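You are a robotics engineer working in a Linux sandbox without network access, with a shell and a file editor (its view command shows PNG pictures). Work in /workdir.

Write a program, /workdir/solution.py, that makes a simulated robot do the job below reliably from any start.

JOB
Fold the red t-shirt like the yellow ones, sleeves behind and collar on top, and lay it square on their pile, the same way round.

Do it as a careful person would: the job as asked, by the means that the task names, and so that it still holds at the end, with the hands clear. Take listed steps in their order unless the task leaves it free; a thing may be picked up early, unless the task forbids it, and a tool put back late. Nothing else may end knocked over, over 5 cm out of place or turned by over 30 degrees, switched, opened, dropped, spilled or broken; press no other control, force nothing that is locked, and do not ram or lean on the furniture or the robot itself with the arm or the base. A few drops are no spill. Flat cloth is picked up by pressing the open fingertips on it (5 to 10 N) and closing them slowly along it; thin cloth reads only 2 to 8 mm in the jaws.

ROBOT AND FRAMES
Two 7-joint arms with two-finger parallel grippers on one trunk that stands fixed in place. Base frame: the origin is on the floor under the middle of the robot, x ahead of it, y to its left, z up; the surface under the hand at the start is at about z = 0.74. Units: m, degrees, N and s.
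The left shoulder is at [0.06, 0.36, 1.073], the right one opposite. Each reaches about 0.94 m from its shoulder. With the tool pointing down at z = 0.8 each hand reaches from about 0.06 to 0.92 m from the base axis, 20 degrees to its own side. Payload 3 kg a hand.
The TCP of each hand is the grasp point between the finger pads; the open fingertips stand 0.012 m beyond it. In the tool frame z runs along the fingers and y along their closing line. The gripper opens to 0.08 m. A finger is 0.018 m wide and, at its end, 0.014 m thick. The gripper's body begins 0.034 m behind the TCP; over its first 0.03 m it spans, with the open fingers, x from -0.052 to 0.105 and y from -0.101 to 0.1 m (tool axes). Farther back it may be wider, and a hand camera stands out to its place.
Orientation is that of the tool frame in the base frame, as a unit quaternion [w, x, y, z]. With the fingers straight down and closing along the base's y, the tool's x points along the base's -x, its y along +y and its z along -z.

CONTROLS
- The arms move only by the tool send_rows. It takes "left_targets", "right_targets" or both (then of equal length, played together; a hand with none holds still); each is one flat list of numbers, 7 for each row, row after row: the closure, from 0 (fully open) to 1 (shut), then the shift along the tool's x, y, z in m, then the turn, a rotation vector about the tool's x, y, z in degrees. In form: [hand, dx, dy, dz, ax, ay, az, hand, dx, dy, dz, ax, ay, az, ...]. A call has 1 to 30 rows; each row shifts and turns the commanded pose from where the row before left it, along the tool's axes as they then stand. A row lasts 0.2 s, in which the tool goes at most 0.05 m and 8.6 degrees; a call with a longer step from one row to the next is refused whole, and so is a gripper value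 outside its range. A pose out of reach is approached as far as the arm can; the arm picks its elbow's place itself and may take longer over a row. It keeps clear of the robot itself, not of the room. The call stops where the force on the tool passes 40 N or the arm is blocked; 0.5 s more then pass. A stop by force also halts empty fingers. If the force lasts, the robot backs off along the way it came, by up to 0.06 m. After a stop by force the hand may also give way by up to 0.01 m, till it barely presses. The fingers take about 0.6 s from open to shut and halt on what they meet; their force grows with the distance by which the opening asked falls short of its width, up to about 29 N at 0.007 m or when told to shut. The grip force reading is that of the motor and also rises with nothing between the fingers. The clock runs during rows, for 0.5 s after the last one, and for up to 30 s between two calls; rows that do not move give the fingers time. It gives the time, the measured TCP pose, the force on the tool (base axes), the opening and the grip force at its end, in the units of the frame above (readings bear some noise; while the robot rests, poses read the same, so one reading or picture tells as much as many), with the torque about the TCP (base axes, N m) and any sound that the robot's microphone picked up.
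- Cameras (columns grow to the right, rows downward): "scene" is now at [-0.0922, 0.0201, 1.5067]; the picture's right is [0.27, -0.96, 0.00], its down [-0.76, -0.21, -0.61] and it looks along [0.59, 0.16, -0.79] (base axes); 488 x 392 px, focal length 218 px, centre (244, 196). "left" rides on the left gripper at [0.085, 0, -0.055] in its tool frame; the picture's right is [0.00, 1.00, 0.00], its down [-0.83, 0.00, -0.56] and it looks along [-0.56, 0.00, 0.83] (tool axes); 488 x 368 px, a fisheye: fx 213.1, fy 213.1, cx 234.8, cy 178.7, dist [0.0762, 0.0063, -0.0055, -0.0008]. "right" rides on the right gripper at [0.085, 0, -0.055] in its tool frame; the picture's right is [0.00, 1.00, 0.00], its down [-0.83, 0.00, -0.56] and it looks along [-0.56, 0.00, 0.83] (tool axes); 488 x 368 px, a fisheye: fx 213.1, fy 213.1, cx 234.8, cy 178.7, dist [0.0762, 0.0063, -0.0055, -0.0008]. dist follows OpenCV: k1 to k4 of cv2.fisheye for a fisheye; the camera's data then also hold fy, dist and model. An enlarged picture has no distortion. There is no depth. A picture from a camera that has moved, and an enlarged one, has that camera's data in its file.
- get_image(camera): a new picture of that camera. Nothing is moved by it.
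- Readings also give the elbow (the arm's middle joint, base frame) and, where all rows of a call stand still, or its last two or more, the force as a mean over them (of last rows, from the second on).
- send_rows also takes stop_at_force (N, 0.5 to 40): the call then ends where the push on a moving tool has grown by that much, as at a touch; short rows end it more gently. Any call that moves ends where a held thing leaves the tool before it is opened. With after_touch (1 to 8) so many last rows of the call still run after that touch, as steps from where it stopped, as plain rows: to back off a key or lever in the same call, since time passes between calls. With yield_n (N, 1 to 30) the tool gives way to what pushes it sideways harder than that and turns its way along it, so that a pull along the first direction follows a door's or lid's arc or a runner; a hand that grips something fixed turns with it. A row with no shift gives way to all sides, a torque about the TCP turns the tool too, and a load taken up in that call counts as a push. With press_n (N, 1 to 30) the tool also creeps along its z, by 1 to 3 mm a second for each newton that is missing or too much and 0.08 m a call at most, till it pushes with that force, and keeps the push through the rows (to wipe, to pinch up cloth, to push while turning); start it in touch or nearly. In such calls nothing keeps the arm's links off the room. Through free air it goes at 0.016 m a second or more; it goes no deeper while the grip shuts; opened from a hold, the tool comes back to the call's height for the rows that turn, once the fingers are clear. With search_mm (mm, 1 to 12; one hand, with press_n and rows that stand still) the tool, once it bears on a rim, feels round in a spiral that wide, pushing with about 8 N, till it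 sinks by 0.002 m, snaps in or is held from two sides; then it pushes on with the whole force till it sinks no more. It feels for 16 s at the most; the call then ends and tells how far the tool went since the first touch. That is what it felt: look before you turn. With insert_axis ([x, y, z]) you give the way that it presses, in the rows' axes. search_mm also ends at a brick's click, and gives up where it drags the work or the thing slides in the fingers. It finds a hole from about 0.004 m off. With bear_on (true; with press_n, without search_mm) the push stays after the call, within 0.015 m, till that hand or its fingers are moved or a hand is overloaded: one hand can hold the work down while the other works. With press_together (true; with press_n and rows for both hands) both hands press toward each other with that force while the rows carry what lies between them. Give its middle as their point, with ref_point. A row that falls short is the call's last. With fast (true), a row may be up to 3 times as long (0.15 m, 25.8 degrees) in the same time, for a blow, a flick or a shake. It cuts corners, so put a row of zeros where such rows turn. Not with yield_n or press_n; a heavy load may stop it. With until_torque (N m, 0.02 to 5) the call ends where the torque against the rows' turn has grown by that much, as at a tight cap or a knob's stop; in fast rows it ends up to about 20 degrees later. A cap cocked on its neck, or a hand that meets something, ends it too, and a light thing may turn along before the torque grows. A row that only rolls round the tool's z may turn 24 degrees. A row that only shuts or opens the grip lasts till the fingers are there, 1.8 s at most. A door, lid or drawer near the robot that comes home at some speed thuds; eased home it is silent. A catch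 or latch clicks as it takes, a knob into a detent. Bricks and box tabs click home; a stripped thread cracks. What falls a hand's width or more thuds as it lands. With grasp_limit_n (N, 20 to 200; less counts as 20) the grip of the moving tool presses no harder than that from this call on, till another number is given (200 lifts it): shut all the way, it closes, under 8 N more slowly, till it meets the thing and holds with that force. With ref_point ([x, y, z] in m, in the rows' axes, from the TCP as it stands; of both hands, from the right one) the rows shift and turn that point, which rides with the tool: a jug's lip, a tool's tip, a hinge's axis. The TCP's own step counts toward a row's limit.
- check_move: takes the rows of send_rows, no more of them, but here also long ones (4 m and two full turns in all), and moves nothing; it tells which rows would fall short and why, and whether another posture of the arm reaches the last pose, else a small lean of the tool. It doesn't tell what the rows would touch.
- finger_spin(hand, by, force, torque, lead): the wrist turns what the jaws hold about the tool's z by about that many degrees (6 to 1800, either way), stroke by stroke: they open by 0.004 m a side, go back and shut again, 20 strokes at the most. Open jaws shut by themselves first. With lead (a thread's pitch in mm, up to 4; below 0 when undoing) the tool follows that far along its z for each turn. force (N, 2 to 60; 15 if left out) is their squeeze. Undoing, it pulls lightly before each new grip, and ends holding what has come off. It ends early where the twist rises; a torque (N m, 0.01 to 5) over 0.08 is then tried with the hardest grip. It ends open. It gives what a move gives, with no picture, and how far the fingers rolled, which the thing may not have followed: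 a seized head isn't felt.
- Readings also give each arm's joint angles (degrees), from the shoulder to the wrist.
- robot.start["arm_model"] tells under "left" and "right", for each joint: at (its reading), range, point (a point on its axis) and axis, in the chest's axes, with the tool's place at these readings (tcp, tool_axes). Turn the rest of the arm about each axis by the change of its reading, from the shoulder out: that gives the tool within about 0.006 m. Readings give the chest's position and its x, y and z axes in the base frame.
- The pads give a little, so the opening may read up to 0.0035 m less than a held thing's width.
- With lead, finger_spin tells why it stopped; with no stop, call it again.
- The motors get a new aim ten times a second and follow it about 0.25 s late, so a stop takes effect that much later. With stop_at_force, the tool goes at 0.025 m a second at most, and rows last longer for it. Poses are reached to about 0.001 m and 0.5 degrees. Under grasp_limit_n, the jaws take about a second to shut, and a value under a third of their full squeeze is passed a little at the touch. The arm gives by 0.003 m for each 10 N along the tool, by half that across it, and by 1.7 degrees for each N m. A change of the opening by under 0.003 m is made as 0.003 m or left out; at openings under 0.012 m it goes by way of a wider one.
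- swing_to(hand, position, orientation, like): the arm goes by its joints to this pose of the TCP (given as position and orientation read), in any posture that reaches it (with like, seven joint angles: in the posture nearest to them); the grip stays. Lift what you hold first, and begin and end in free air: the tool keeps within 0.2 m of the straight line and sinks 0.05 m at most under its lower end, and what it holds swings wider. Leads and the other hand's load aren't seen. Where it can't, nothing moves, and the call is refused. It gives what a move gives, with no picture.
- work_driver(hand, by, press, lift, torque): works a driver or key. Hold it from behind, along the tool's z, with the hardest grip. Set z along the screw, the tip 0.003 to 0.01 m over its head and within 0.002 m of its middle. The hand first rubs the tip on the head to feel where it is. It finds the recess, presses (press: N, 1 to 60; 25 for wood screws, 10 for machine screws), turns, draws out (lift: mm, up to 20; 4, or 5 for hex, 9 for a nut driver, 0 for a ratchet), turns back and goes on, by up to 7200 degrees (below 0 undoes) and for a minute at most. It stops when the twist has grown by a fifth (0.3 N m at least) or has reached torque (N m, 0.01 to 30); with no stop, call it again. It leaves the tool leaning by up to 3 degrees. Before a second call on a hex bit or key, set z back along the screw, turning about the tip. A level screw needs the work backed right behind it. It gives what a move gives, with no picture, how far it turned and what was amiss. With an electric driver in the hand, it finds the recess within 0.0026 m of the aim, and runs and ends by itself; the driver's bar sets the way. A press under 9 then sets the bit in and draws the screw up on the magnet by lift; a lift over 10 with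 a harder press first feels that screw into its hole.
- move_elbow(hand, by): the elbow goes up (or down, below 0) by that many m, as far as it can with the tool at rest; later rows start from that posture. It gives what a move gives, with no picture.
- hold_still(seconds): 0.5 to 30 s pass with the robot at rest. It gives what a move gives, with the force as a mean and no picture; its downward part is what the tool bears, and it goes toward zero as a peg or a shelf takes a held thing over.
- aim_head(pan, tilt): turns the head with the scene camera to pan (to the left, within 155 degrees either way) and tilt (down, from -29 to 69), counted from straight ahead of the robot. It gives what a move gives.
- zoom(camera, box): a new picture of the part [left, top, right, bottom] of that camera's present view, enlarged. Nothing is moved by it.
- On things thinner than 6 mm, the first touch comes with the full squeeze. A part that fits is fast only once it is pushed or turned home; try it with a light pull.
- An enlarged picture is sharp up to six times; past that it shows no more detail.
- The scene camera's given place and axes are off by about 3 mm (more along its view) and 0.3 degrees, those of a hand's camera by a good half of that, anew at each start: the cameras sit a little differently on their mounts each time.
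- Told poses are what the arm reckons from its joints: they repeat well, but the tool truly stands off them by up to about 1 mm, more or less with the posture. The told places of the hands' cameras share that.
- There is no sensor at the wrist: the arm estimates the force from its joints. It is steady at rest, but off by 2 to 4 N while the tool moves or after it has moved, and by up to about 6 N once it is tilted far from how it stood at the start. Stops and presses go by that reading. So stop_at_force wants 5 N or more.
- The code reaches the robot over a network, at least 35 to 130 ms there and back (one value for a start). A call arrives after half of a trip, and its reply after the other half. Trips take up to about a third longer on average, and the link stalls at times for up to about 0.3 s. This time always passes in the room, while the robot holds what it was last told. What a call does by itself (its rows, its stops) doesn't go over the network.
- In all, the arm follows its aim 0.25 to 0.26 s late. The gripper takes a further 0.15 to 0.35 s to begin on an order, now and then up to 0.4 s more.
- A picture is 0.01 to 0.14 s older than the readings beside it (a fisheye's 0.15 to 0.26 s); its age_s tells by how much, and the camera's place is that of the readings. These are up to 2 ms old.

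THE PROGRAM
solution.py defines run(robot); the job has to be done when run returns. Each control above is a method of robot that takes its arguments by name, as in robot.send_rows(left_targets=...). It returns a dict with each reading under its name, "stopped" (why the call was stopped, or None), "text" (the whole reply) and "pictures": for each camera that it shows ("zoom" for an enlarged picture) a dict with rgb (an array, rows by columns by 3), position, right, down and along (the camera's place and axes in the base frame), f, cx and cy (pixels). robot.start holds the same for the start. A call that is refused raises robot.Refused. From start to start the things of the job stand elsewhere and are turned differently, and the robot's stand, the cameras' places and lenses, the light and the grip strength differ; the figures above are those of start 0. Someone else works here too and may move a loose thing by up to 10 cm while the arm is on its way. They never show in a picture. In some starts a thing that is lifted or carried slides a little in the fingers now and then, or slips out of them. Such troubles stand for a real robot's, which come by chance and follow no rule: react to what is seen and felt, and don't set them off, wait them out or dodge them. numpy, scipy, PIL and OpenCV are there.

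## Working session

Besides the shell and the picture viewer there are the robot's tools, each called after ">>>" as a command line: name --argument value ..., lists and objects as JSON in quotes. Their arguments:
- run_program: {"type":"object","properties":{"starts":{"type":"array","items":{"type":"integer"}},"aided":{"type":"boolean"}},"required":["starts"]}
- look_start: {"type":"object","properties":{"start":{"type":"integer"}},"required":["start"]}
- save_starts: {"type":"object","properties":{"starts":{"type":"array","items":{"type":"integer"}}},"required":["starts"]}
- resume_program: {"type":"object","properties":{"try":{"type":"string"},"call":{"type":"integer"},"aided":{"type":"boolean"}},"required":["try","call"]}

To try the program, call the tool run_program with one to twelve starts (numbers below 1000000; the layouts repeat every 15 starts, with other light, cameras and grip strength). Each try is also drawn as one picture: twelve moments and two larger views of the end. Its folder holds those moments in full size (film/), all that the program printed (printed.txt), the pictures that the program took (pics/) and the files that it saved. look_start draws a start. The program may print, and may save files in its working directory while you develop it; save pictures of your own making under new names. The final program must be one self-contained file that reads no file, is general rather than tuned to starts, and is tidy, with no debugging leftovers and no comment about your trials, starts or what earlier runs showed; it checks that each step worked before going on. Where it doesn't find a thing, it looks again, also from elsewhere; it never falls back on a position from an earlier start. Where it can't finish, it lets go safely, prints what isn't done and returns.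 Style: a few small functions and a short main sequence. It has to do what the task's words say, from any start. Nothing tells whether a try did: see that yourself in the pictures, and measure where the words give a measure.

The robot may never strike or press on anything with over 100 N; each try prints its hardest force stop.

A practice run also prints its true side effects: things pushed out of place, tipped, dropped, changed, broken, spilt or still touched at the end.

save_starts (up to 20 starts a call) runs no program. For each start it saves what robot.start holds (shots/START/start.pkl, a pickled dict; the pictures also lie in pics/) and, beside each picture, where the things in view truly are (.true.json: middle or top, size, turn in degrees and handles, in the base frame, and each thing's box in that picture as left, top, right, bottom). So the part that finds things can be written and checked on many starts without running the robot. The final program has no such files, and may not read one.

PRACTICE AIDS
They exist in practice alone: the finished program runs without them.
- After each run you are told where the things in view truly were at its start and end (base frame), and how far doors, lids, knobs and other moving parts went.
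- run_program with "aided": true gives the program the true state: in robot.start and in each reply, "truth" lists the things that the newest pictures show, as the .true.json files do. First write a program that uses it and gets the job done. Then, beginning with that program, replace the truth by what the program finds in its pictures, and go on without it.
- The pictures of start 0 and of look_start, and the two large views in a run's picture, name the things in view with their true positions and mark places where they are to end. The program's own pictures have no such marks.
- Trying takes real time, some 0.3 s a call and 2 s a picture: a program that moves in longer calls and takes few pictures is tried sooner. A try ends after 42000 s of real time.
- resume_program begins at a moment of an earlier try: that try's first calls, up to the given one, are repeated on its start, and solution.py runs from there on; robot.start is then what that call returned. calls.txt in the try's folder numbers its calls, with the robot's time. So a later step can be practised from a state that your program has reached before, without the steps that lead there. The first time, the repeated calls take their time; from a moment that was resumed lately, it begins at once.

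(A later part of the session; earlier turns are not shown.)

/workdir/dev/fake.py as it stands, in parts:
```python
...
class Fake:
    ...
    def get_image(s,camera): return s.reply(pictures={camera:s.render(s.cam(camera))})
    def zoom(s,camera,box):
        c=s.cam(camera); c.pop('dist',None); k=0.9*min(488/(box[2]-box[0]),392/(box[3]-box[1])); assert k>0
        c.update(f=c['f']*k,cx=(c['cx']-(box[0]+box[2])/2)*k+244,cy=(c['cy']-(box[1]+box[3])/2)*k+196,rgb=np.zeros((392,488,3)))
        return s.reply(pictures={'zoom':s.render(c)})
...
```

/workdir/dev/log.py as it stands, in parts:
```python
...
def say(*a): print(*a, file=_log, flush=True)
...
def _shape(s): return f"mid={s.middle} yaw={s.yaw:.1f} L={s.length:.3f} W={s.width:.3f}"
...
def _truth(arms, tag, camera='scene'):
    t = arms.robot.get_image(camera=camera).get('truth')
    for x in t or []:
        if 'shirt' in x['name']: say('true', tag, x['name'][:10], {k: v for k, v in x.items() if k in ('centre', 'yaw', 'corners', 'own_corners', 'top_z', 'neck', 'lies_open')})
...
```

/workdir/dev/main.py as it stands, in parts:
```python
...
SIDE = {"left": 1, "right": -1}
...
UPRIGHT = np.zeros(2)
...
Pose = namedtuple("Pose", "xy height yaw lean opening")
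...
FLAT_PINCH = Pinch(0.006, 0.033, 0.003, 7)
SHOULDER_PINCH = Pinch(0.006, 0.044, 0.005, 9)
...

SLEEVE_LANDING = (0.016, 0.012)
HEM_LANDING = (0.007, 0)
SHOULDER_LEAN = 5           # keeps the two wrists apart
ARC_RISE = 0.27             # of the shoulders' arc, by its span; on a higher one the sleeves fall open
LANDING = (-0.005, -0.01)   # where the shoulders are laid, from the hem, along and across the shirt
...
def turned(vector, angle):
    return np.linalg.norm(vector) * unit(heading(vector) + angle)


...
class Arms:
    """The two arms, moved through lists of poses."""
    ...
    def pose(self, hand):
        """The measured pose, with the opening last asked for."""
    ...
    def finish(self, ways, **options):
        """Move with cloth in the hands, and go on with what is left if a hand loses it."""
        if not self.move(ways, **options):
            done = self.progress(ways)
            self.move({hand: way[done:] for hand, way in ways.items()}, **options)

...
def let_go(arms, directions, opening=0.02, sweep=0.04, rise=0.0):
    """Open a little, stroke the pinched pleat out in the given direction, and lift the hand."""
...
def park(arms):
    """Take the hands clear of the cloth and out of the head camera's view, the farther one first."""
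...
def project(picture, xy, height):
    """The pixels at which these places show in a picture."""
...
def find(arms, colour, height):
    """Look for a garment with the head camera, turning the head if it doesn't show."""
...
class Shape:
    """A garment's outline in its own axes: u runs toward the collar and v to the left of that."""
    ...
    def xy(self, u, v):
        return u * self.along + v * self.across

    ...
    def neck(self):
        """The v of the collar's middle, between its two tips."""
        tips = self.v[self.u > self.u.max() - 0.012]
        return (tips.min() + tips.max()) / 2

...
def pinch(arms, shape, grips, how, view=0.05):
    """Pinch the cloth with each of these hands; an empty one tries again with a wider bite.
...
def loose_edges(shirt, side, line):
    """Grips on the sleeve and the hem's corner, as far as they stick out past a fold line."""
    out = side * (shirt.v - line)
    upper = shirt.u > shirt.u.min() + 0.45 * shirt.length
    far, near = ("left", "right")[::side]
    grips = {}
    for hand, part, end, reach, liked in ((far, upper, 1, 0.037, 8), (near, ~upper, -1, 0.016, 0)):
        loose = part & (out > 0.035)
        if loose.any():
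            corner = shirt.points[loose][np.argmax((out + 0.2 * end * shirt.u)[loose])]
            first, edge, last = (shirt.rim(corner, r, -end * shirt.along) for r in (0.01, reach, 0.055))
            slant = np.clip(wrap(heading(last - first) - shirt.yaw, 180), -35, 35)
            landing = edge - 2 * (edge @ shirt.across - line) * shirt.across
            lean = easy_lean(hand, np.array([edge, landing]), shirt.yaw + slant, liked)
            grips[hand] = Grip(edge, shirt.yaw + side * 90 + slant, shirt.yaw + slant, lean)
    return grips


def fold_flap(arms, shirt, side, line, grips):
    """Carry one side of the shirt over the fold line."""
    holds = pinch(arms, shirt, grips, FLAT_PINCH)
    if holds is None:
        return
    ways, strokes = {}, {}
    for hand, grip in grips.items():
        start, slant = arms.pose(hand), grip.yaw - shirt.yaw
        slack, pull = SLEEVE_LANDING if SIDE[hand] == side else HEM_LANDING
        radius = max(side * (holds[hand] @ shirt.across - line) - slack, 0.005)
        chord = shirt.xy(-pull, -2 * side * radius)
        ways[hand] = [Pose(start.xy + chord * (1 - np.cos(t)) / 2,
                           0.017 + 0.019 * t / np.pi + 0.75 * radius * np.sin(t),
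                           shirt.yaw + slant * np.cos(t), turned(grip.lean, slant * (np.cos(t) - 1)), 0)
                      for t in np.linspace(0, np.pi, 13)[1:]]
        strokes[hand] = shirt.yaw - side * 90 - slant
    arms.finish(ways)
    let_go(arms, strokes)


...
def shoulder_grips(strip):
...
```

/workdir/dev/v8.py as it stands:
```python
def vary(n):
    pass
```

View /tmp/c.png

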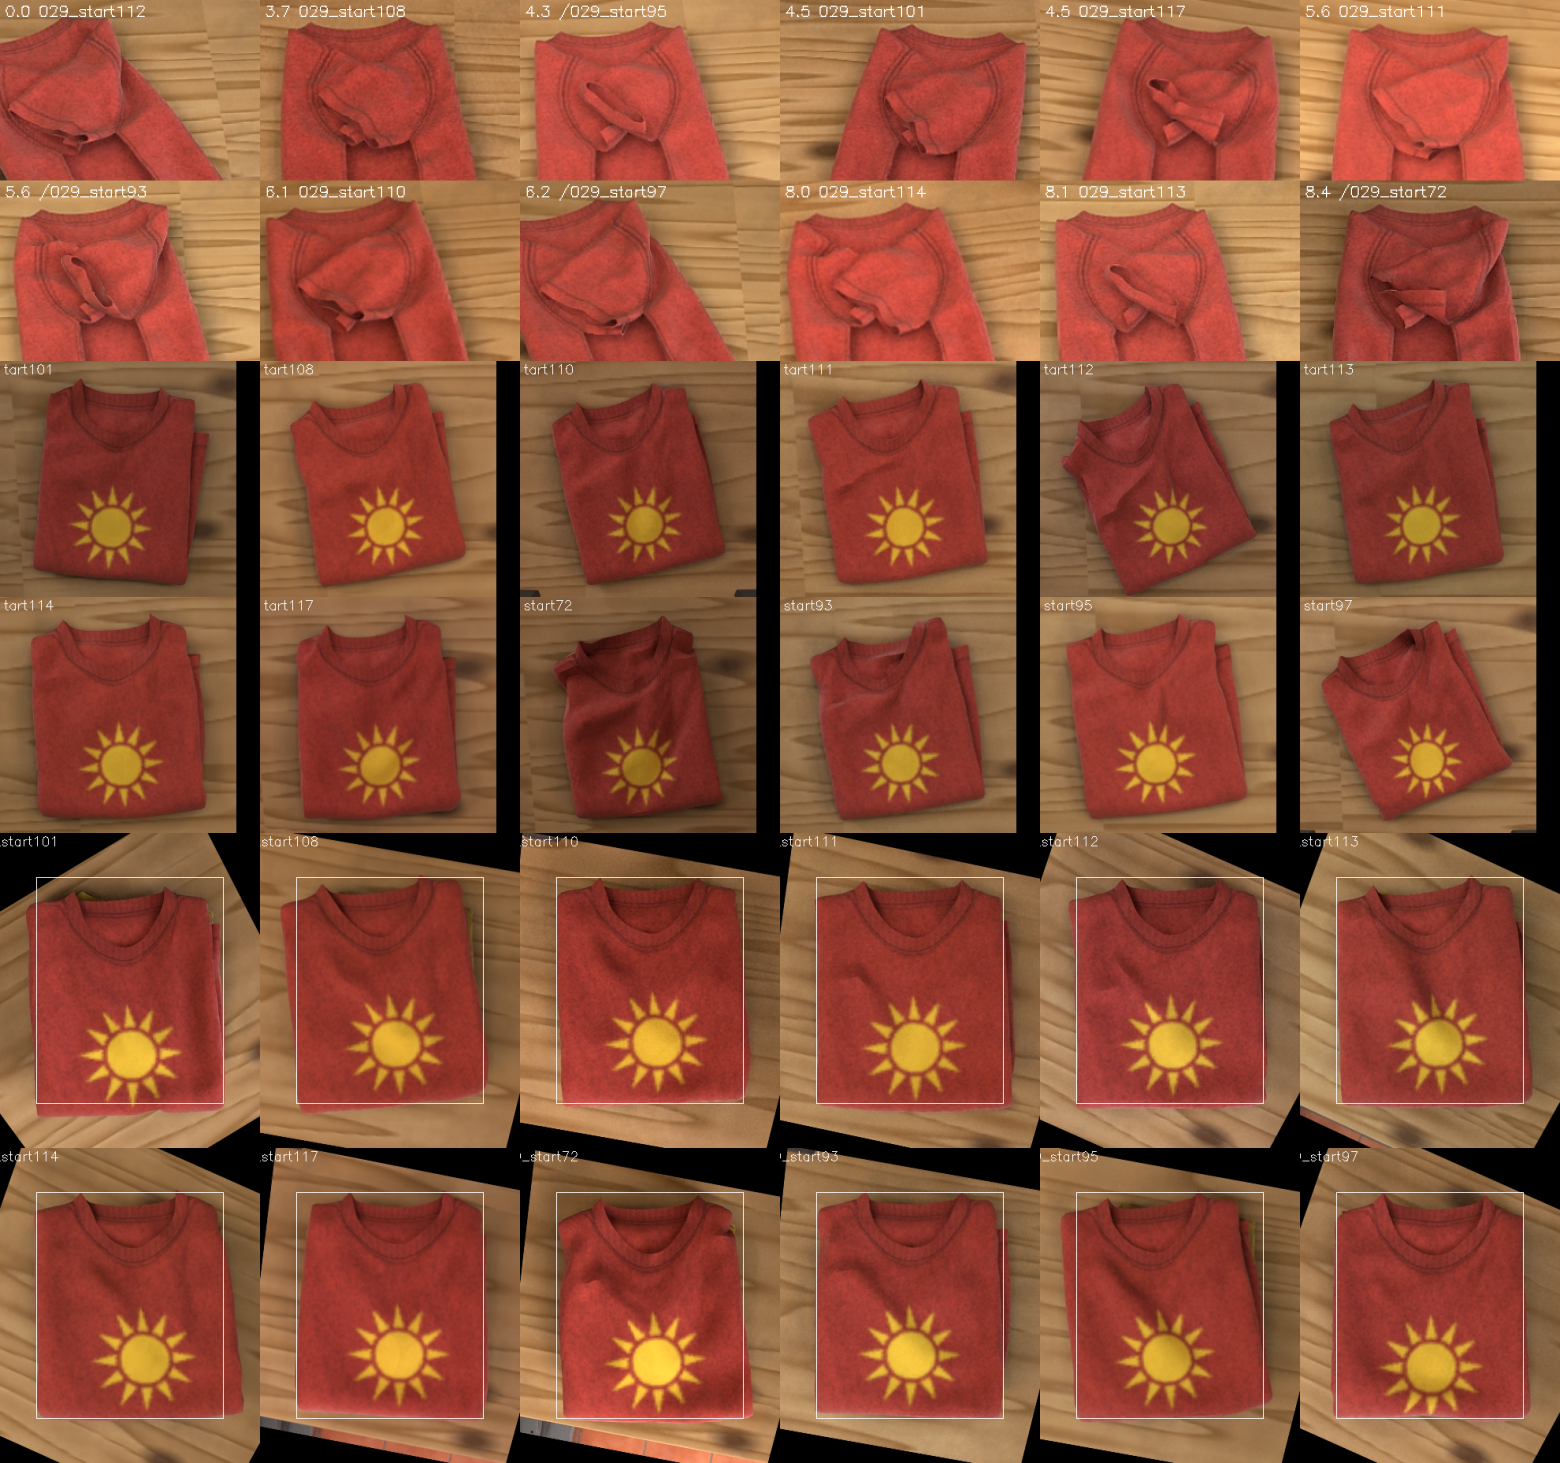

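```bash
cd /workdir; cat > dev/x6.py <<'E'
def spy(arms, shirt):
    pic = arms.robot.get_image(camera='scene')['pictures']['scene']
    c = shirt.xy(shirt.u.max() - 0.08, shirt.neck() - 0.05)
    px = project(pic, c + 0.15 * np.array([[1, 1], [1, -1], [-1, 1], [-1, -1]]), 0.03)
    arms.robot.zoom(camera='scene', box=[int(v) for v in (*px.min(0), *px.max(0))])
def run(robot):
    arms = Arms(robot); say('VAR', VAR); width = 0.179; side = -1
    arms.aim = {hand: Pose(None, None, 0, UPRIGHT, 0.02) for hand in SIDE}
    shirt = Shape(find(arms, 'red', 0.003), 0)
    line = np.median(shirt.v[shirt.v > shirt.neck() + width / 3]) - width; say('line', line - shirt.neck())
    grips = loose_edges(shirt, side, line)
    holds = pinch(arms, shirt, grips, FLAT_PINCH)
    ways, strokes = {}, {}
    for hand, grip in grips.items():
        start, slant = arms.pose(hand), grip.yaw - shirt.yaw; far = SIDE[hand] == side
        slack, pull = VAR.get('landing', (0.016, 0)) if far else HEM_LANDING
        radius = max(side * (holds[hand] @ shirt.across - line) - slack, 0.005)
        chord = shirt.xy(-pull, -2 * side * radius)
        ways[hand] = [Pose(start.xy + chord * (1 - np.cos(t)) / 2 + far * VAR.get('bow', 0) * np.sin(t) * shirt.along,
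                           0.017 + 0.019 * t / np.pi + (VAR.get('rise', 0.75) if far else 0.75) * radius * np.sin(t),
                           shirt.yaw + slant * np.cos(t), turned(grip.lean, slant * (np.cos(t) - 1)), 0)
                      for t in np.linspace(0, np.pi, 13)[1:]]
        strokes[hand] = shirt.yaw - side * 90 - slant; say(hand, 'radius', radius, 'slant', slant)
    cuts = [0] + VAR.get('cuts', []) + [12]
    for a, b in zip(cuts, cuts[1:]):
        arms.finish({hand: way[a:b] for hand, way in ways.items()}); spy(arms, shirt)
    let_go(arms, strokes); spy(arms, shirt); park(arms); spy(arms, shirt)
    strip = Shape(find(arms, 'red', 0.003), shirt.yaw); say('strip', _shape(strip)); _truth(arms, 'strip')
    pinch(arms, strip, shoulder_grips(strip), SHOULDER_PINCH)
E
mk6(){ (cat dev/main.py dev/log.py dev/x6.py; echo "VAR = $1") > solution.py; }; mk6 'dict(cuts=[2,4,6,8,10])'; grep -n "flap 1" -A3 runs/028_start93/log.txt | cut -c1-60; sed -n 20,28p runs/028_start93/calls.txt
```

```text
19:flap 1 ['left', 'right']
20-  [39.1 519s n=9 ] L [0.621 0.318 1.011] w=20.5 g=0 Fz=0.
21-  [42.3 526s n=13 ] R [ 0.618 -0.321  1.01 ] w=20.1 g=0 F
22-  [47.0 538s n=16 ] R [ 0.611 -0.166  0.787] w=32.0 g=0 F
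20 26.1 s send_rows
21 29.7 s send_rows
22 33.4 s send_rows
23 36.0 s send_rows
24 39.1 s send_rows
25 42.3 s send_rows
26 42.3 s get_image
27 42.4 s zoom
28 47.0 s send_rows
```

>>> resume_program --try "028_start93" --call 25 --aided true

```text
start 93: the program ran to its end; ended at 77 s after 42 calls; force stops 0; side effects: gk tee is still touched; picture: runs/030_start93/film.png
truly, at the start (base frame, m): small red t-shirt middle [0.502, 0.029, 0.742], its own corners (two of the hem, then the upper outer ends) [[0.297, -0.17, 0.742], [0.249, 0.16, 0.742], [0.579, 0.296, 0.743], [0.653, -0.204, 0.743]], the middle of its top edge [0.703, 0.059, 0.742], 100% lying open; folded yellow t-shirt middle [0.522, -0.341, 0.771], turned -80.0 degrees; folded yellow t-shirt middle [0.532, -0.329, 0.75], turned -82.0 degrees
truly, at the end (base frame, m): small red t-shirt middle [0.502, 0.024, 0.747], its own corners (two of the hem, then the upper outer ends) [[0.286, -0.047, 0.766], [0.284, 0.017, 0.755], [0.618, -0.014, 0.748], [0.619, 0.063, 0.761]], the middle of its top edge [0.677, 0.058, 0.743], 51% lying open; folded yellow t-shirt middle [0.532, -0.329, 0.75], turned -82.0 degrees; folded yellow t-shirt middle [0.522, -0.341, 0.771], turned -80.0 degrees
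truly, parts that move: small spray bottle trigger turns from 0 (shut) to 20 (open) degrees: -0 at the start, -0 to -0 on the way, -0 at the end
```

```bash
cd /workdir; cat > /tmp/z.py <<'E'
import sys,glob,cv2,numpy as np
ims=[]
for a in sys.argv[3:]:
  d=glob.glob(f'/workdir/runs/{a}*')[0]; print(''.join(l[:130]+'\n' for l in open(d+'/log.txt').read().splitlines() if l[0] not in ' t' and 'shift' not in l))
  for f in eval('sorted(glob.glob(d+"/pics/*_zoom.png"))'+sys.argv[1]):
    im=cv2.imread(f); kk=min(400/im.shape[1],320/im.shape[0]); im=cv2.resize(im,None,fx=kk,fy=kk,interpolation=cv2.INTER_AREA); c=np.zeros((320,400,3),np.uint8); c[:im.shape[0],:im.shape[1]]=np.clip(im*1.4,0,255); ims.append(c)
n=int(sys.argv[2])
while len(ims)%n: ims.append(ims[0]*0)
cv2.imwrite('/tmp/u.png',np.vstack([np.hstack(ims[i:i+n]) for i in range(0,len(ims),n)]))
E
python3 /tmp/z.py '[1:9]' 4 030
```

```text
VAR {'cuts': [2, 4, 6, 8, 10]}
line -0.10413038232799003
pinch (0.006, 0.033, 0.003, 7) {'right': (4.0, 22, [7.0, -3.0]), 'left': (4.3, 23, [0.0, 0.0])} 
right radius 0.0933225207793406 slant -32.990844705698834
left radius 0.022661433877409355 slant -0.5325047653554975
strip mid=[0.4858 0.0247] yaw=8.4 L=0.441 W=0.187
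pinch (0.006, 0.044, 0.005, 9) {'left': (5.3, 32, [4.0, 6.0]), 'right': (2.6, 11, [6.0, -4.0])} 
```

View /tmp/u.png

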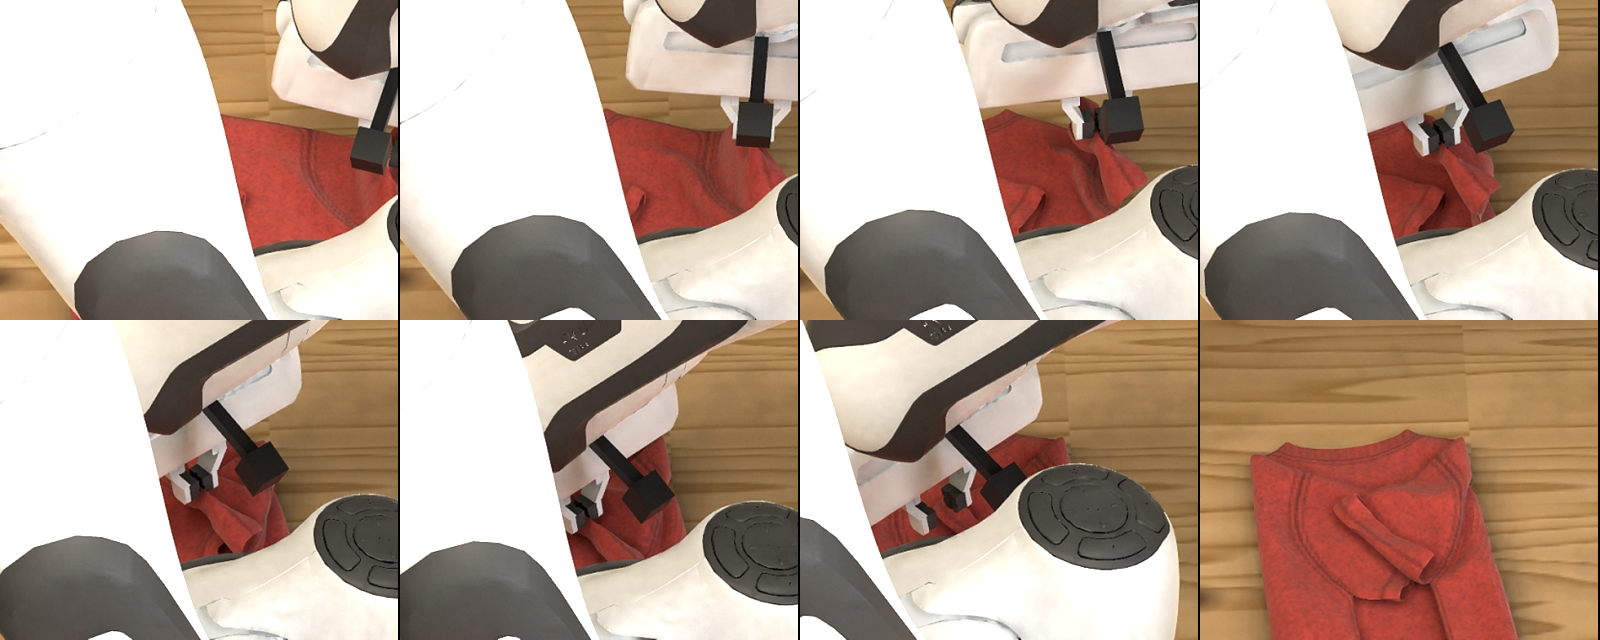

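```bash
cd /workdir; sed -i 's/for hand, part, end, reach, liked in ((far, upper, 1, 0.037, 8)/for hand, part, end, reach, liked in ((far, upper, 1, SLEEVE_REACH, 8)/; s/^HEM_LANDING = /SLEEVE_REACH = 0.037\nHEM_LANDING = /' dev/main.py; cat > dev/mk6.sh <<'E'
#!/bin/bash
cd /workdir; (cat dev/main.py dev/log.py dev/x6.py; echo "VAR = $1"; echo "SLEEVE_REACH = VAR.get('reach', 0.037)") > solution.py; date
E
chmod +x dev/mk6.sh; dev/mk6.sh 'dict(bow=-0.025)'
```

```text
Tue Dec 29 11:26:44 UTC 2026
```

>>> resume_program --try "028_start93" --call 25 --aided true

```text
start 93: the program ran to its end; ended at 79 s after 27 calls; force stops 0; side effects: gk tee is still touched; picture: runs/031_start93/film.png
truly, at the start (base frame, m): small red t-shirt middle [0.502, 0.029, 0.742], its own corners (two of the hem, then the upper outer ends) [[0.297, -0.17, 0.742], [0.249, 0.16, 0.742], [0.579, 0.296, 0.743], [0.653, -0.204, 0.743]], the middle of its top edge [0.703, 0.059, 0.742], 100% lying open; folded yellow t-shirt middle [0.522, -0.341, 0.771], turned -80.0 degrees; folded yellow t-shirt middle [0.532, -0.329, 0.75], turned -82.0 degrees
truly, at the end (base frame, m): small red t-shirt middle [0.5, 0.024, 0.747], its own corners (two of the hem, then the upper outer ends) [[0.287, -0.051, 0.764], [0.283, 0.017, 0.755], [0.617, -0.015, 0.745], [0.616, 0.056, 0.766]], the middle of its top edge [0.672, 0.053, 0.743], 50% lying open; folded yellow t-shirt middle [0.532, -0.329, 0.75], turned -82.0 degrees; folded yellow t-shirt middle [0.522, -0.341, 0.771], turned -80.0 degrees
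```

```bash
cd /workdir; dev/mk6.sh 'dict(rise=1.0)'
```

```text
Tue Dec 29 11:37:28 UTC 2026
```

>>> resume_program --try "028_start93" --call 25 --aided true

```text
start 93: the program ran to its end; ended at 74 s after 27 calls; force stops 0; side effects: gk tee is still touched; picture: runs/032_start93/film.png
truly, at the start (base frame, m): small red t-shirt middle [0.502, 0.029, 0.742], its own corners (two of the hem, then the upper outer ends) [[0.297, -0.17, 0.742], [0.249, 0.16, 0.742], [0.579, 0.296, 0.743], [0.653, -0.204, 0.743]], the middle of its top edge [0.703, 0.059, 0.742], 100% lying open; folded yellow t-shirt middle [0.522, -0.341, 0.771], turned -80.0 degrees; folded yellow t-shirt middle [0.532, -0.329, 0.75], turned -82.0 degrees
truly, at the end (base frame, m): small red t-shirt middle [0.499, 0.027, 0.747], its own corners (two of the hem, then the upper outer ends) [[0.285, -0.052, 0.763], [0.283, 0.018, 0.754], [0.615, -0.015, 0.746], [0.612, 0.073, 0.761]], the middle of its top edge [0.667, 0.051, 0.745], 48% lying open; folded yellow t-shirt middle [0.532, -0.329, 0.75], turned -82.0 degrees; folded yellow t-shirt middle [0.522, -0.341, 0.771], turned -80.0 degrees
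```

```bash
cd /workdir; dev/mk6.sh 'dict(reach=0.022)'
```

```text
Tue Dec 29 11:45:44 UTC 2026
```

>>> resume_program --try "028_start93" --call 25 --aided true

```text
start 93: the program ran to its end; ended at 80 s after 27 calls; force stops 0; side effects: gk tee is still touched; picture: runs/033_start93/film.png
truly, at the start (base frame, m): small red t-shirt middle [0.502, 0.029, 0.742], its own corners (two of the hem, then the upper outer ends) [[0.297, -0.17, 0.742], [0.249, 0.16, 0.742], [0.579, 0.296, 0.743], [0.653, -0.204, 0.743]], the middle of its top edge [0.703, 0.059, 0.742], 100% lying open; folded yellow t-shirt middle [0.522, -0.341, 0.771], turned -80.0 degrees; folded yellow t-shirt middle [0.532, -0.329, 0.75], turned -82.0 degrees
truly, at the end (base frame, m): small red t-shirt middle [0.501, 0.025, 0.747], its own corners (two of the hem, then the upper outer ends) [[0.289, -0.051, 0.76], [0.285, 0.015, 0.755], [0.617, -0.015, 0.748], [0.6, 0.085, 0.759]], the middle of its top edge [0.673, 0.055, 0.745], 51% lying open; folded yellow t-shirt middle [0.532, -0.329, 0.75], turned -82.0 degrees; folded yellow t-shirt middle [0.522, -0.341, 0.771], turned -80.0 degrees
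```

```bash
cd /workdir; python3 /tmp/z.py '[-4::3]' 6 031 032 033 | grep -v radius
```

```text
VAR {'bow': -0.025}
line -0.10417676968085803
pinch (0.006, 0.033, 0.003, 7) {'right': (3.3, 34, [7.0, -3.0]), 'left': (3.6, 34, [0.0, 0.0])} 
strip mid=[0.4857 0.0241] yaw=8.1 L=0.441 W=0.188
pinch (0.006, 0.044, 0.005, 9) {'left': (5.6, 22, [4.0, 6.0]), 'right': (3.6, 33, [6.0, -4.0])} 

VAR {'rise': 1.0}
line -0.10416733398003608
pinch (0.006, 0.033, 0.003, 7) {'right': (4.0, 13, [7.0, -4.0]), 'left': (4.0, 34, [0.0, 0.0])} 
strip mid=[0.4853 0.0257] yaw=8.2 L=0.441 W=0.184
pinch (0.006, 0.044, 0.005, 9) {'left': (6.3, 15, [4.0, 6.0]), 'right': (5.3, 20, [6.0, -4.0])} 

VAR {'reach': 0.022}
line -0.10227230847688962
pinch (0.006, 0.033, 0.003, 7) {'right': (3.3, 34, [7.0, -3.0]), 'left': (4.3, 23, [0.0, 0.0])} 
strip mid=[0.4858 0.0243] yaw=8.4 L=0.441 W=0.187
pinch (0.006, 0.044, 0.005, 9) {'left': (5.0, 33, [4.0, 6.0]), 'right': (4.6, 21, [6.0, -4.0])} 
```

View /tmp/u.png

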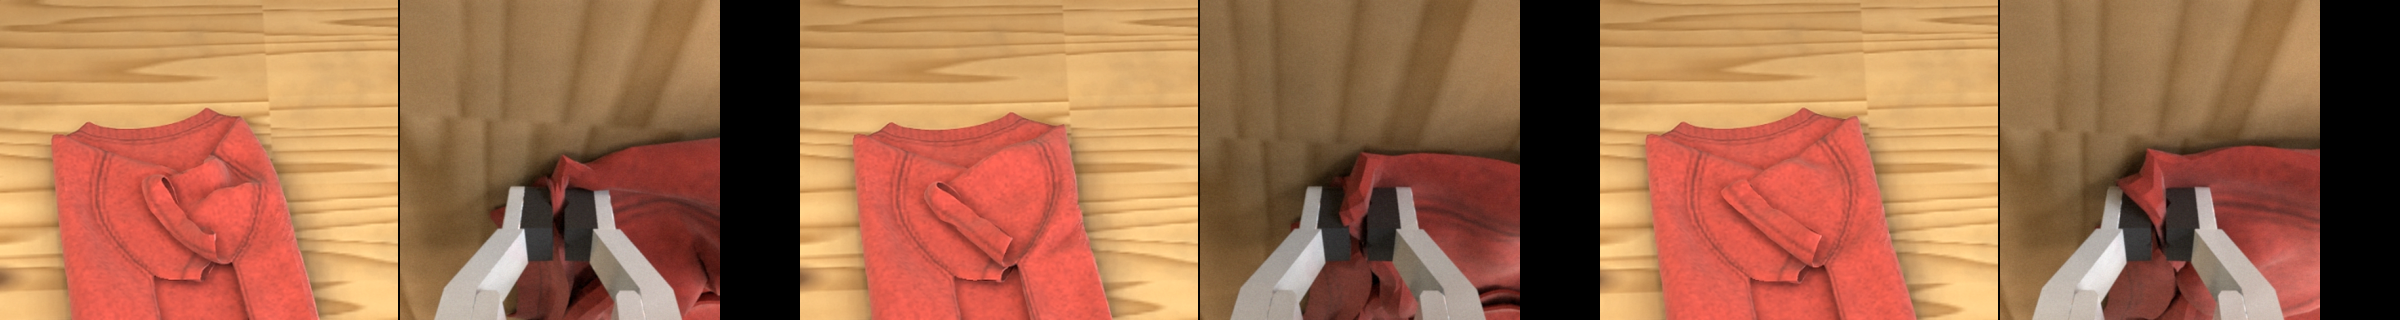

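```bash
cd /workdir; python3 - <<'E'
s=open('dev/main.py').read()
s=s.replace("SLEEVE_LANDING = (0.016, 0.012)\nSLEEVE_REACH = 0.037\nHEM_LANDING = (0.007, 0)\n","")
s=s.replace("(far, upper, 1, SLEEVE_REACH, 8)","(far, upper, 1, 0.025, 8)")
old=s[s.index("        slack, pull = SLEEVE_LANDING"):s.index("        strokes[hand] =")]
new='''        slack, rise = (0.016, 0.9) if SIDE[hand] == side else (0.007, 0.75)  # the sleeve, or the hem's corner
        radius = max(side * (holds[hand] @ shirt.across - line) - slack, 0.005)
        ways[hand] = [Pose(start.xy + side * radius * (np.cos(t) - 1) * shirt.across,
                           0.017 + 0.019 * t / np.pi + rise * radius * np.sin(t),
                           shirt.yaw + slant * np.cos(t), turned(grip.lean, slant * (np.cos(t) - 1)), 0)
                      for t in np.linspace(0, np.pi, 13)[1:]]
'''
s=s.replace(old,new)
open('dev/main.py','w').write(s)
E
diff dev/main_023.py dev/main.py; cat dev/main.py dev/log.py dev/v8.py > solution.py; python3 dev/fake.py 0 7 12
```

```text
34a35
> ARC_RISE = 0.27             # of the shoulders' arc, by its span; on a higher one the sleeves fall open
37c38,39
< TOW_LAG = (0.006, 0.011)    # and a towed one by so much, along and across it
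---
> TOW_LAG = (0.006, 0.011)    # a towed one falls behind by so much, along and across it,
> TOW_TWIST = 2.5             # and by this angle
422c424
<     for hand, part, end, reach, liked in ((far, upper, 1, 0.037, 8), (near, ~upper, -1, 0.016, 0)):
---
>     for hand, part, end, reach, liked in ((far, upper, 1, 0.025, 8), (near, ~upper, -1, 0.016, 0)):
442c444
<         slack = 0.016 if SIDE[hand] == side else 0.007
---
>         slack, rise = (0.016, 0.9) if SIDE[hand] == side else (0.007, 0.75)  # the sleeve, or the hem's corner
445c447
<                            0.017 + 0.019 * t / np.pi + 0.75 * radius * np.sin(t),
---
>                            0.017 + 0.019 * t / np.pi + rise * radius * np.sin(t),
487a490
>         span = np.linalg.norm(chord)
489c492
<                            start.height + (0.04 - start.height) * t / np.pi + 0.36 * np.linalg.norm(chord) * np.sin(t),
---
>                            start.height + (0.04 - start.height) * t / np.pi + span * min(0.36 * np.sin(t), ARC_RISE),
579c582
<     last = lead + wrap(pile.yaw - bundle.yaw)
---
>     last = lead + wrap(pile.yaw + TOW_TWIST - bundle.yaw)
== 0 time 119 calls 87 stage 4 1X-gap:0.12 2X-gap:0.14 2r-open:0.78 3r-open:0.78 end off [-0.007 -0.01 ] 2.6
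== 7 time 119 calls 87 stage 4 1X-gap:0.08 2X-gap:0.10 2r-open:0.77 end off [ 0.    -0.012] 2.8
== 12 time 128 calls 93 stage 4 0X-gap:0.11 1X-gap:0.11 2X-gap:0.13 end off [-0.003 -0.011] 2.6
```

>>> run_program --starts '[72,93,95,97,101,108,110,111,112,113,114,117]' --aided true

```text
start 72: the program ran to its end; ended at 153 s after 93 calls; force stops 0; side effects: none; picture: runs/034_start72/film.png
truly, at the start (base frame, m): small red t-shirt middle [0.599, 0.054, 0.742], its own corners (two of the hem, then the upper outer ends) [[0.374, -0.12, 0.742], [0.362, 0.213, 0.742], [0.705, 0.311, 0.743], [0.722, -0.194, 0.743]], the middle of its top edge [0.802, 0.062, 0.742], 100% lying open; folded yellow t-shirt middle [0.431, -0.437, 0.771], turned -79.0 degrees; folded yellow t-shirt middle [0.442, -0.425, 0.75], turned -81.0 degrees
truly, at the end (base frame, m): small red t-shirt middle [0.418, -0.439, 0.794], its own corners (two of the hem, then the upper outer ends) [[0.497, -0.393, 0.79], [0.494, -0.438, 0.787], [0.438, -0.371, 0.797], [0.414, -0.413, 0.789]], the middle of its top edge [0.532, -0.411, 0.783], 28% lying open; folded yellow t-shirt middle [0.431, -0.437, 0.771], turned -79.0 degrees; folded yellow t-shirt middle [0.442, -0.425, 0.75], turned -81.0 degrees

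start 93: the program ran to its end; ended at 140 s after 87 calls; force stops 0; side effects: none; picture: runs/034_start93/film.png
truly, at the start (base frame, m): small red t-shirt middle [0.502, 0.029, 0.742], its own corners (two of the hem, then the upper outer ends) [[0.297, -0.17, 0.742], [0.249, 0.16, 0.742], [0.579, 0.296, 0.743], [0.653, -0.204, 0.743]], the middle of its top edge [0.703, 0.059, 0.742], 100% lying open; folded yellow t-shirt middle [0.522, -0.341, 0.771], turned -80.0 degrees; folded yellow t-shirt middle [0.532, -0.329, 0.75], turned -82.0 degrees
truly, at the end (base frame, m): small red t-shirt middle [0.511, -0.345, 0.794], its own corners (two of the hem, then the upper outer ends) [[0.599, -0.294, 0.792], [0.597, -0.362, 0.79], [0.527, -0.276, 0.795], [0.528, -0.326, 0.787]], the middle of its top edge [0.625, -0.328, 0.783], 27% lying open; folded yellow t-shirt middle [0.522, -0.341, 0.771], turned -80.0 degrees; folded yellow t-shirt middle [0.532, -0.329, 0.75], turned -82.0 degrees
truly, parts that move: small spray bottle trigger turns from 0 (shut) to 20 (open) degrees: -0 at the start, -0 to -0 on the way, -0 at the end

start 95: the program ran to its end; ended at 139 s after 87 calls; force stops 0; side effects: none; picture: runs/034_start95/film.png
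truly, at the start (base frame, m): small red t-shirt middle [0.526, -0.022, 0.742], its own corners (two of the hem, then the upper outer ends) [[0.31, -0.209, 0.742], [0.281, 0.123, 0.742], [0.618, 0.239, 0.743], [0.663, -0.263, 0.743]], the middle of its top edge [0.728, -0.004, 0.742], 100% lying open; folded yellow t-shirt middle [0.569, -0.475, 0.771], turned -80.0 degrees; folded yellow t-shirt middle [0.58, -0.463, 0.75], turned -83.0 degrees
truly, at the end (base frame, m): small red t-shirt middle [0.555, -0.476, 0.793], its own corners (two of the hem, then the upper outer ends) [[0.638, -0.435, 0.79], [0.643, -0.486, 0.79], [0.562, -0.406, 0.802], [0.595, -0.475, 0.786]], the middle of its top edge [0.67, -0.456, 0.783], 27% lying open; folded yellow t-shirt middle [0.569, -0.475, 0.771], turned -80.0 degrees; folded yellow t-shirt middle [0.58, -0.463, 0.75], turned -83.0 degrees
truly, parts that move: small spray bottle trigger turns from 0 (shut) to 20 (open) degrees: -0 at the start, -0 to -0 on the way, -0 at the end

start 97: the program ran to its end; ended at 150 s after 87 calls; force stops 0; side effects: none; picture: runs/034_start97/film.png
truly, at the start (base frame, m): small red t-shirt middle [0.547, -0.022, 0.742], its own corners (two of the hem, then the upper outer ends) [[0.4, -0.267, 0.742], [0.268, 0.038, 0.742], [0.552, 0.255, 0.743], [0.752, -0.208, 0.743]], the middle of its top edge [0.733, 0.058, 0.742], 100% lying open; folded yellow t-shirt middle [0.44, -0.491, 0.771], turned -66.0 degrees; folded yellow t-shirt middle [0.447, -0.485, 0.75], turned -68.0 degrees
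truly, at the end (base frame, m): small red t-shirt middle [0.425, -0.497, 0.793], its own corners (two of the hem, then the upper outer ends) [[0.499, -0.432, 0.789], [0.513, -0.481, 0.791], [0.419, -0.433, 0.799], [0.477, -0.519, 0.791]], the middle of its top edge [0.524, -0.447, 0.783], 27% lying open; folded yellow t-shirt middle [0.44, -0.491, 0.771], turned -66.0 degrees; folded yellow t-shirt middle [0.447, -0.485, 0.75], turned -68.0 degrees

start 101: the program ran to its end; ended at 139 s after 87 calls; force stops 0; side effects: none; picture: runs/034_start101/film.png
truly, at the start (base frame, m): small red t-shirt middle [0.506, 0.029, 0.742], its own corners (two of the hem, then the upper outer ends) [[0.253, -0.102, 0.742], [0.301, 0.228, 0.742], [0.657, 0.262, 0.743], [0.583, -0.237, 0.743]], the middle of its top edge [0.707, -0.001, 0.742], 100% lying open; folded yellow t-shirt middle [0.439, -0.442, 0.771], turned -121.0 degrees; folded yellow t-shirt middle [0.447, -0.44, 0.75], turned -124.0 degrees
truly, at the end (base frame, m): small red t-shirt middle [0.426, -0.426, 0.794], its own corners (two of the hem, then the upper outer ends) [[0.522, -0.438, 0.797], [0.487, -0.496, 0.79], [0.467, -0.387, 0.804], [0.474, -0.435, 0.787]], the middle of its top edge [0.524, -0.473, 0.783], 27% lying open; folded yellow t-shirt middle [0.439, -0.442, 0.771], turned -121.0 degrees; folded yellow t-shirt middle [0.447, -0.44, 0.75], turned -124.0 degrees
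truly, parts that move: small spray bottle trigger turns from 0 (shut) to 20 (open) degrees: -0 at the start, -0 to -0 on the way, -0 at the end

start 108: the program ran to its end; ended at 143 s after 87 calls; force stops 0; side effects: none; picture: runs/034_start108/film.png
truly, at the start (base frame, m): small red t-shirt middle [0.502, 0.029, 0.742], its own corners (two of the hem, then the upper outer ends) [[0.297, -0.17, 0.742], [0.249, 0.16, 0.742], [0.579, 0.296, 0.743], [0.653, -0.204, 0.743]], the middle of its top edge [0.703, 0.059, 0.742], 100% lying open; folded yellow t-shirt middle [0.522, -0.341, 0.771], turned -80.0 degrees; folded yellow t-shirt middle [0.532, -0.329, 0.75], turned -82.0 degrees
truly, at the end (base frame, m): small red t-shirt middle [0.505, -0.34, 0.794], its own corners (two of the hem, then the upper outer ends) [[0.59, -0.29, 0.791], [0.596, -0.352, 0.79], [0.534, -0.292, 0.8], [0.535, -0.339, 0.788]], the middle of its top edge [0.613, -0.32, 0.783], 27% lying open; folded yellow t-shirt middle [0.522, -0.341, 0.771], turned -80.0 degrees; folded yellow t-shirt middle [0.532, -0.329, 0.75], turned -82.0 degrees
truly, parts that move: small spray bottle trigger turns from 0 (shut) to 20 (open) degrees: -0 at the start, -0 to -0 on the way, -0 at the end

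start 110: the program ran to its end; ended at 139 s after 87 calls; force stops 0; side effects: none; picture: runs/034_start110/film.png
truly, at the start (base frame, m): small red t-shirt middle [0.526, -0.022, 0.742], its own corners (two of the hem, then the upper outer ends) [[0.31, -0.209, 0.742], [0.281, 0.123, 0.742], [0.618, 0.239, 0.743], [0.663, -0.263, 0.743]], the middle of its top edge [0.728, -0.004, 0.742], 100% lying open; folded yellow t-shirt middle [0.569, -0.475, 0.771], turned -80.0 degrees; folded yellow t-shirt middle [0.58, -0.463, 0.75], turned -83.0 degrees
truly, at the end (base frame, m): small red t-shirt middle [0.563, -0.48, 0.793], its own corners (two of the hem, then the upper outer ends) [[0.64, -0.435, 0.79], [0.643, -0.504, 0.793], [0.575, -0.411, 0.8], [0.609, -0.524, 0.794]], the middle of its top edge [0.677, -0.46, 0.783], 27% lying open; folded yellow t-shirt middle [0.569, -0.475, 0.771], turned -80.0 degrees; folded yellow t-shirt middle [0.58, -0.463, 0.75], turned -83.0 degrees
truly, parts that move: small spray bottle trigger turns from 0 (shut) to 20 (open) degrees: -0 at the start, -0 to -0 on the way, -0 at the end

start 111: the program ran to its end; ended at 134 s after 86 calls; force stops 0; side effects: none; picture: runs/034_start111/film.png
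truly, at the start (base frame, m): small red t-shirt middle [0.565, 0.046, 0.742], its own corners (two of the hem, then the upper outer ends) [[0.357, -0.149, 0.742], [0.314, 0.182, 0.742], [0.647, 0.311, 0.743], [0.711, -0.19, 0.743]], the middle of its top edge [0.766, 0.072, 0.742], 100% lying open; folded yellow t-shirt middle [0.403, -0.434, 0.771], turned -78.0 degrees; folded yellow t-shirt middle [0.413, -0.422, 0.75], turned -80.0 degrees
truly, at the end (base frame, m): small red t-shirt middle [0.385, -0.44, 0.794], its own corners (two of the hem, then the upper outer ends) [[0.468, -0.387, 0.791], [0.47, -0.452, 0.792], [0.392, -0.368, 0.798], [0.42, -0.472, 0.79]], the middle of its top edge [0.501, -0.419, 0.783], 28% lying open; folded yellow t-shirt middle [0.403, -0.434, 0.771], turned -78.0 degrees; folded yellow t-shirt middle [0.413, -0.422, 0.75], turned -80.0 degrees; small spray bottle trigger middle [0.915, -0.631, 0.92], turned to -0.0 degrees (shut 0.0, open 20.0)
truly, parts that move: small spray bottle trigger turns from 0 (shut) to 20 (open) degrees: -0 at the start, -0 to -0 on the way, -0 at the end

start 112: the program ran to its end; ended at 151 s after 87 calls; force stops 0; side effects: none; picture: runs/034_start112/film.png
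truly, at the start (base frame, m): small red t-shirt middle [0.547, -0.022, 0.742], its own corners (two of the hem, then the upper outer ends) [[0.4, -0.267, 0.742], [0.268, 0.038, 0.742], [0.552, 0.255, 0.743], [0.752, -0.209, 0.743]], the middle of its top edge [0.733, 0.058, 0.742], 100% lying open; folded yellow t-shirt middle [0.439, -0.491, 0.771], turned -66.0 degrees; folded yellow t-shirt middle [0.447, -0.485, 0.75], turned -68.0 degrees
truly, at the end (base frame, m): small red t-shirt middle [0.433, -0.499, 0.793], its own corners (two of the hem, then the upper outer ends) [[0.505, -0.437, 0.795], [0.521, -0.499, 0.79], [0.434, -0.435, 0.8], [0.476, -0.497, 0.786]], the middle of its top edge [0.536, -0.452, 0.783], 28% lying open; folded yellow t-shirt middle [0.439, -0.491, 0.771], turned -66.0 degrees; folded yellow t-shirt middle [0.447, -0.485, 0.75], turned -68.0 degrees

start 113: the program ran to its end; ended at 140 s after 86 calls; force stops 0; side effects: none; picture: runs/034_start113/film.png
truly, at the start (base frame, m): small red t-shirt middle [0.505, 0.008, 0.742], its own corners (two of the hem, then the upper outer ends) [[0.294, -0.184, 0.742], [0.256, 0.147, 0.742], [0.591, 0.271, 0.743], [0.648, -0.23, 0.743]], the middle of its top edge [0.707, 0.031, 0.742], 100% lying open; folded yellow t-shirt middle [0.409, -0.464, 0.771], turned -65.0 degrees; folded yellow t-shirt middle [0.416, -0.459, 0.75], turned -67.0 degrees
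truly, at the end (base frame, m): small red t-shirt middle [0.395, -0.469, 0.793], its own corners (two of the hem, then the upper outer ends) [[0.46, -0.396, 0.791], [0.487, -0.454, 0.791], [0.381, -0.401, 0.798], [0.445, -0.488, 0.792]], the middle of its top edge [0.5, -0.424, 0.783], 28% lying open; folded yellow t-shirt middle [0.409, -0.464, 0.771], turned -65.0 degrees; folded yellow t-shirt middle [0.416, -0.459, 0.75], turned -67.0 degrees

start 114: the program ran to its end; ended at 136 s after 86 calls; force stops 0; side effects: none; picture: runs/034_start114/film.png
truly, at the start (base frame, m): small red t-shirt middle [0.536, -0.095, 0.742], its own corners (two of the hem, then the upper outer ends) [[0.307, -0.265, 0.742], [0.302, 0.068, 0.742], [0.647, 0.159, 0.743], [0.655, -0.345, 0.743]], the middle of its top edge [0.739, -0.092, 0.742], 100% lying open; folded yellow t-shirt middle [0.455, -0.49, 0.771], turned -66.0 degrees; folded yellow t-shirt middle [0.462, -0.483, 0.75], turned -68.0 degrees
truly, at the end (base frame, m): small red t-shirt middle [0.448, -0.502, 0.794], its own corners (two of the hem, then the upper outer ends) [[0.522, -0.435, 0.789], [0.53, -0.485, 0.791], [0.443, -0.441, 0.798], [0.5, -0.503, 0.789]], the middle of its top edge [0.548, -0.45, 0.783], 28% lying open; folded yellow t-shirt middle [0.455, -0.49, 0.771], turned -66.0 degrees; folded yellow t-shirt middle [0.462, -0.483, 0.75], turned -68.0 degrees

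start 117: the program ran to its end; ended at 154 s after 93 calls; force stops 0; side effects: none; picture: runs/034_start117/film.png
truly, at the start (base frame, m): small red t-shirt middle [0.599, 0.054, 0.742], its own corners (two of the hem, then the upper outer ends) [[0.374, -0.12, 0.742], [0.362, 0.213, 0.742], [0.705, 0.311, 0.743], [0.722, -0.194, 0.743]], the middle of its top edge [0.802, 0.062, 0.742], 100% lying open; folded yellow t-shirt middle [0.431, -0.437, 0.771], turned -79.0 degrees; folded yellow t-shirt middle [0.442, -0.425, 0.75], turned -81.0 degrees
truly, at the end (base frame, m): small red t-shirt middle [0.419, -0.441, 0.794], its own corners (two of the hem, then the upper outer ends) [[0.501, -0.392, 0.795], [0.502, -0.449, 0.791], [0.434, -0.37, 0.802], [0.449, -0.424, 0.786]], the middle of its top edge [0.534, -0.418, 0.783], 27% lying open; folded yellow t-shirt middle [0.431, -0.437, 0.771], turned -79.0 degrees; folded yellow t-shirt middle [0.442, -0.425, 0.75], turned -81.0 degrees
```

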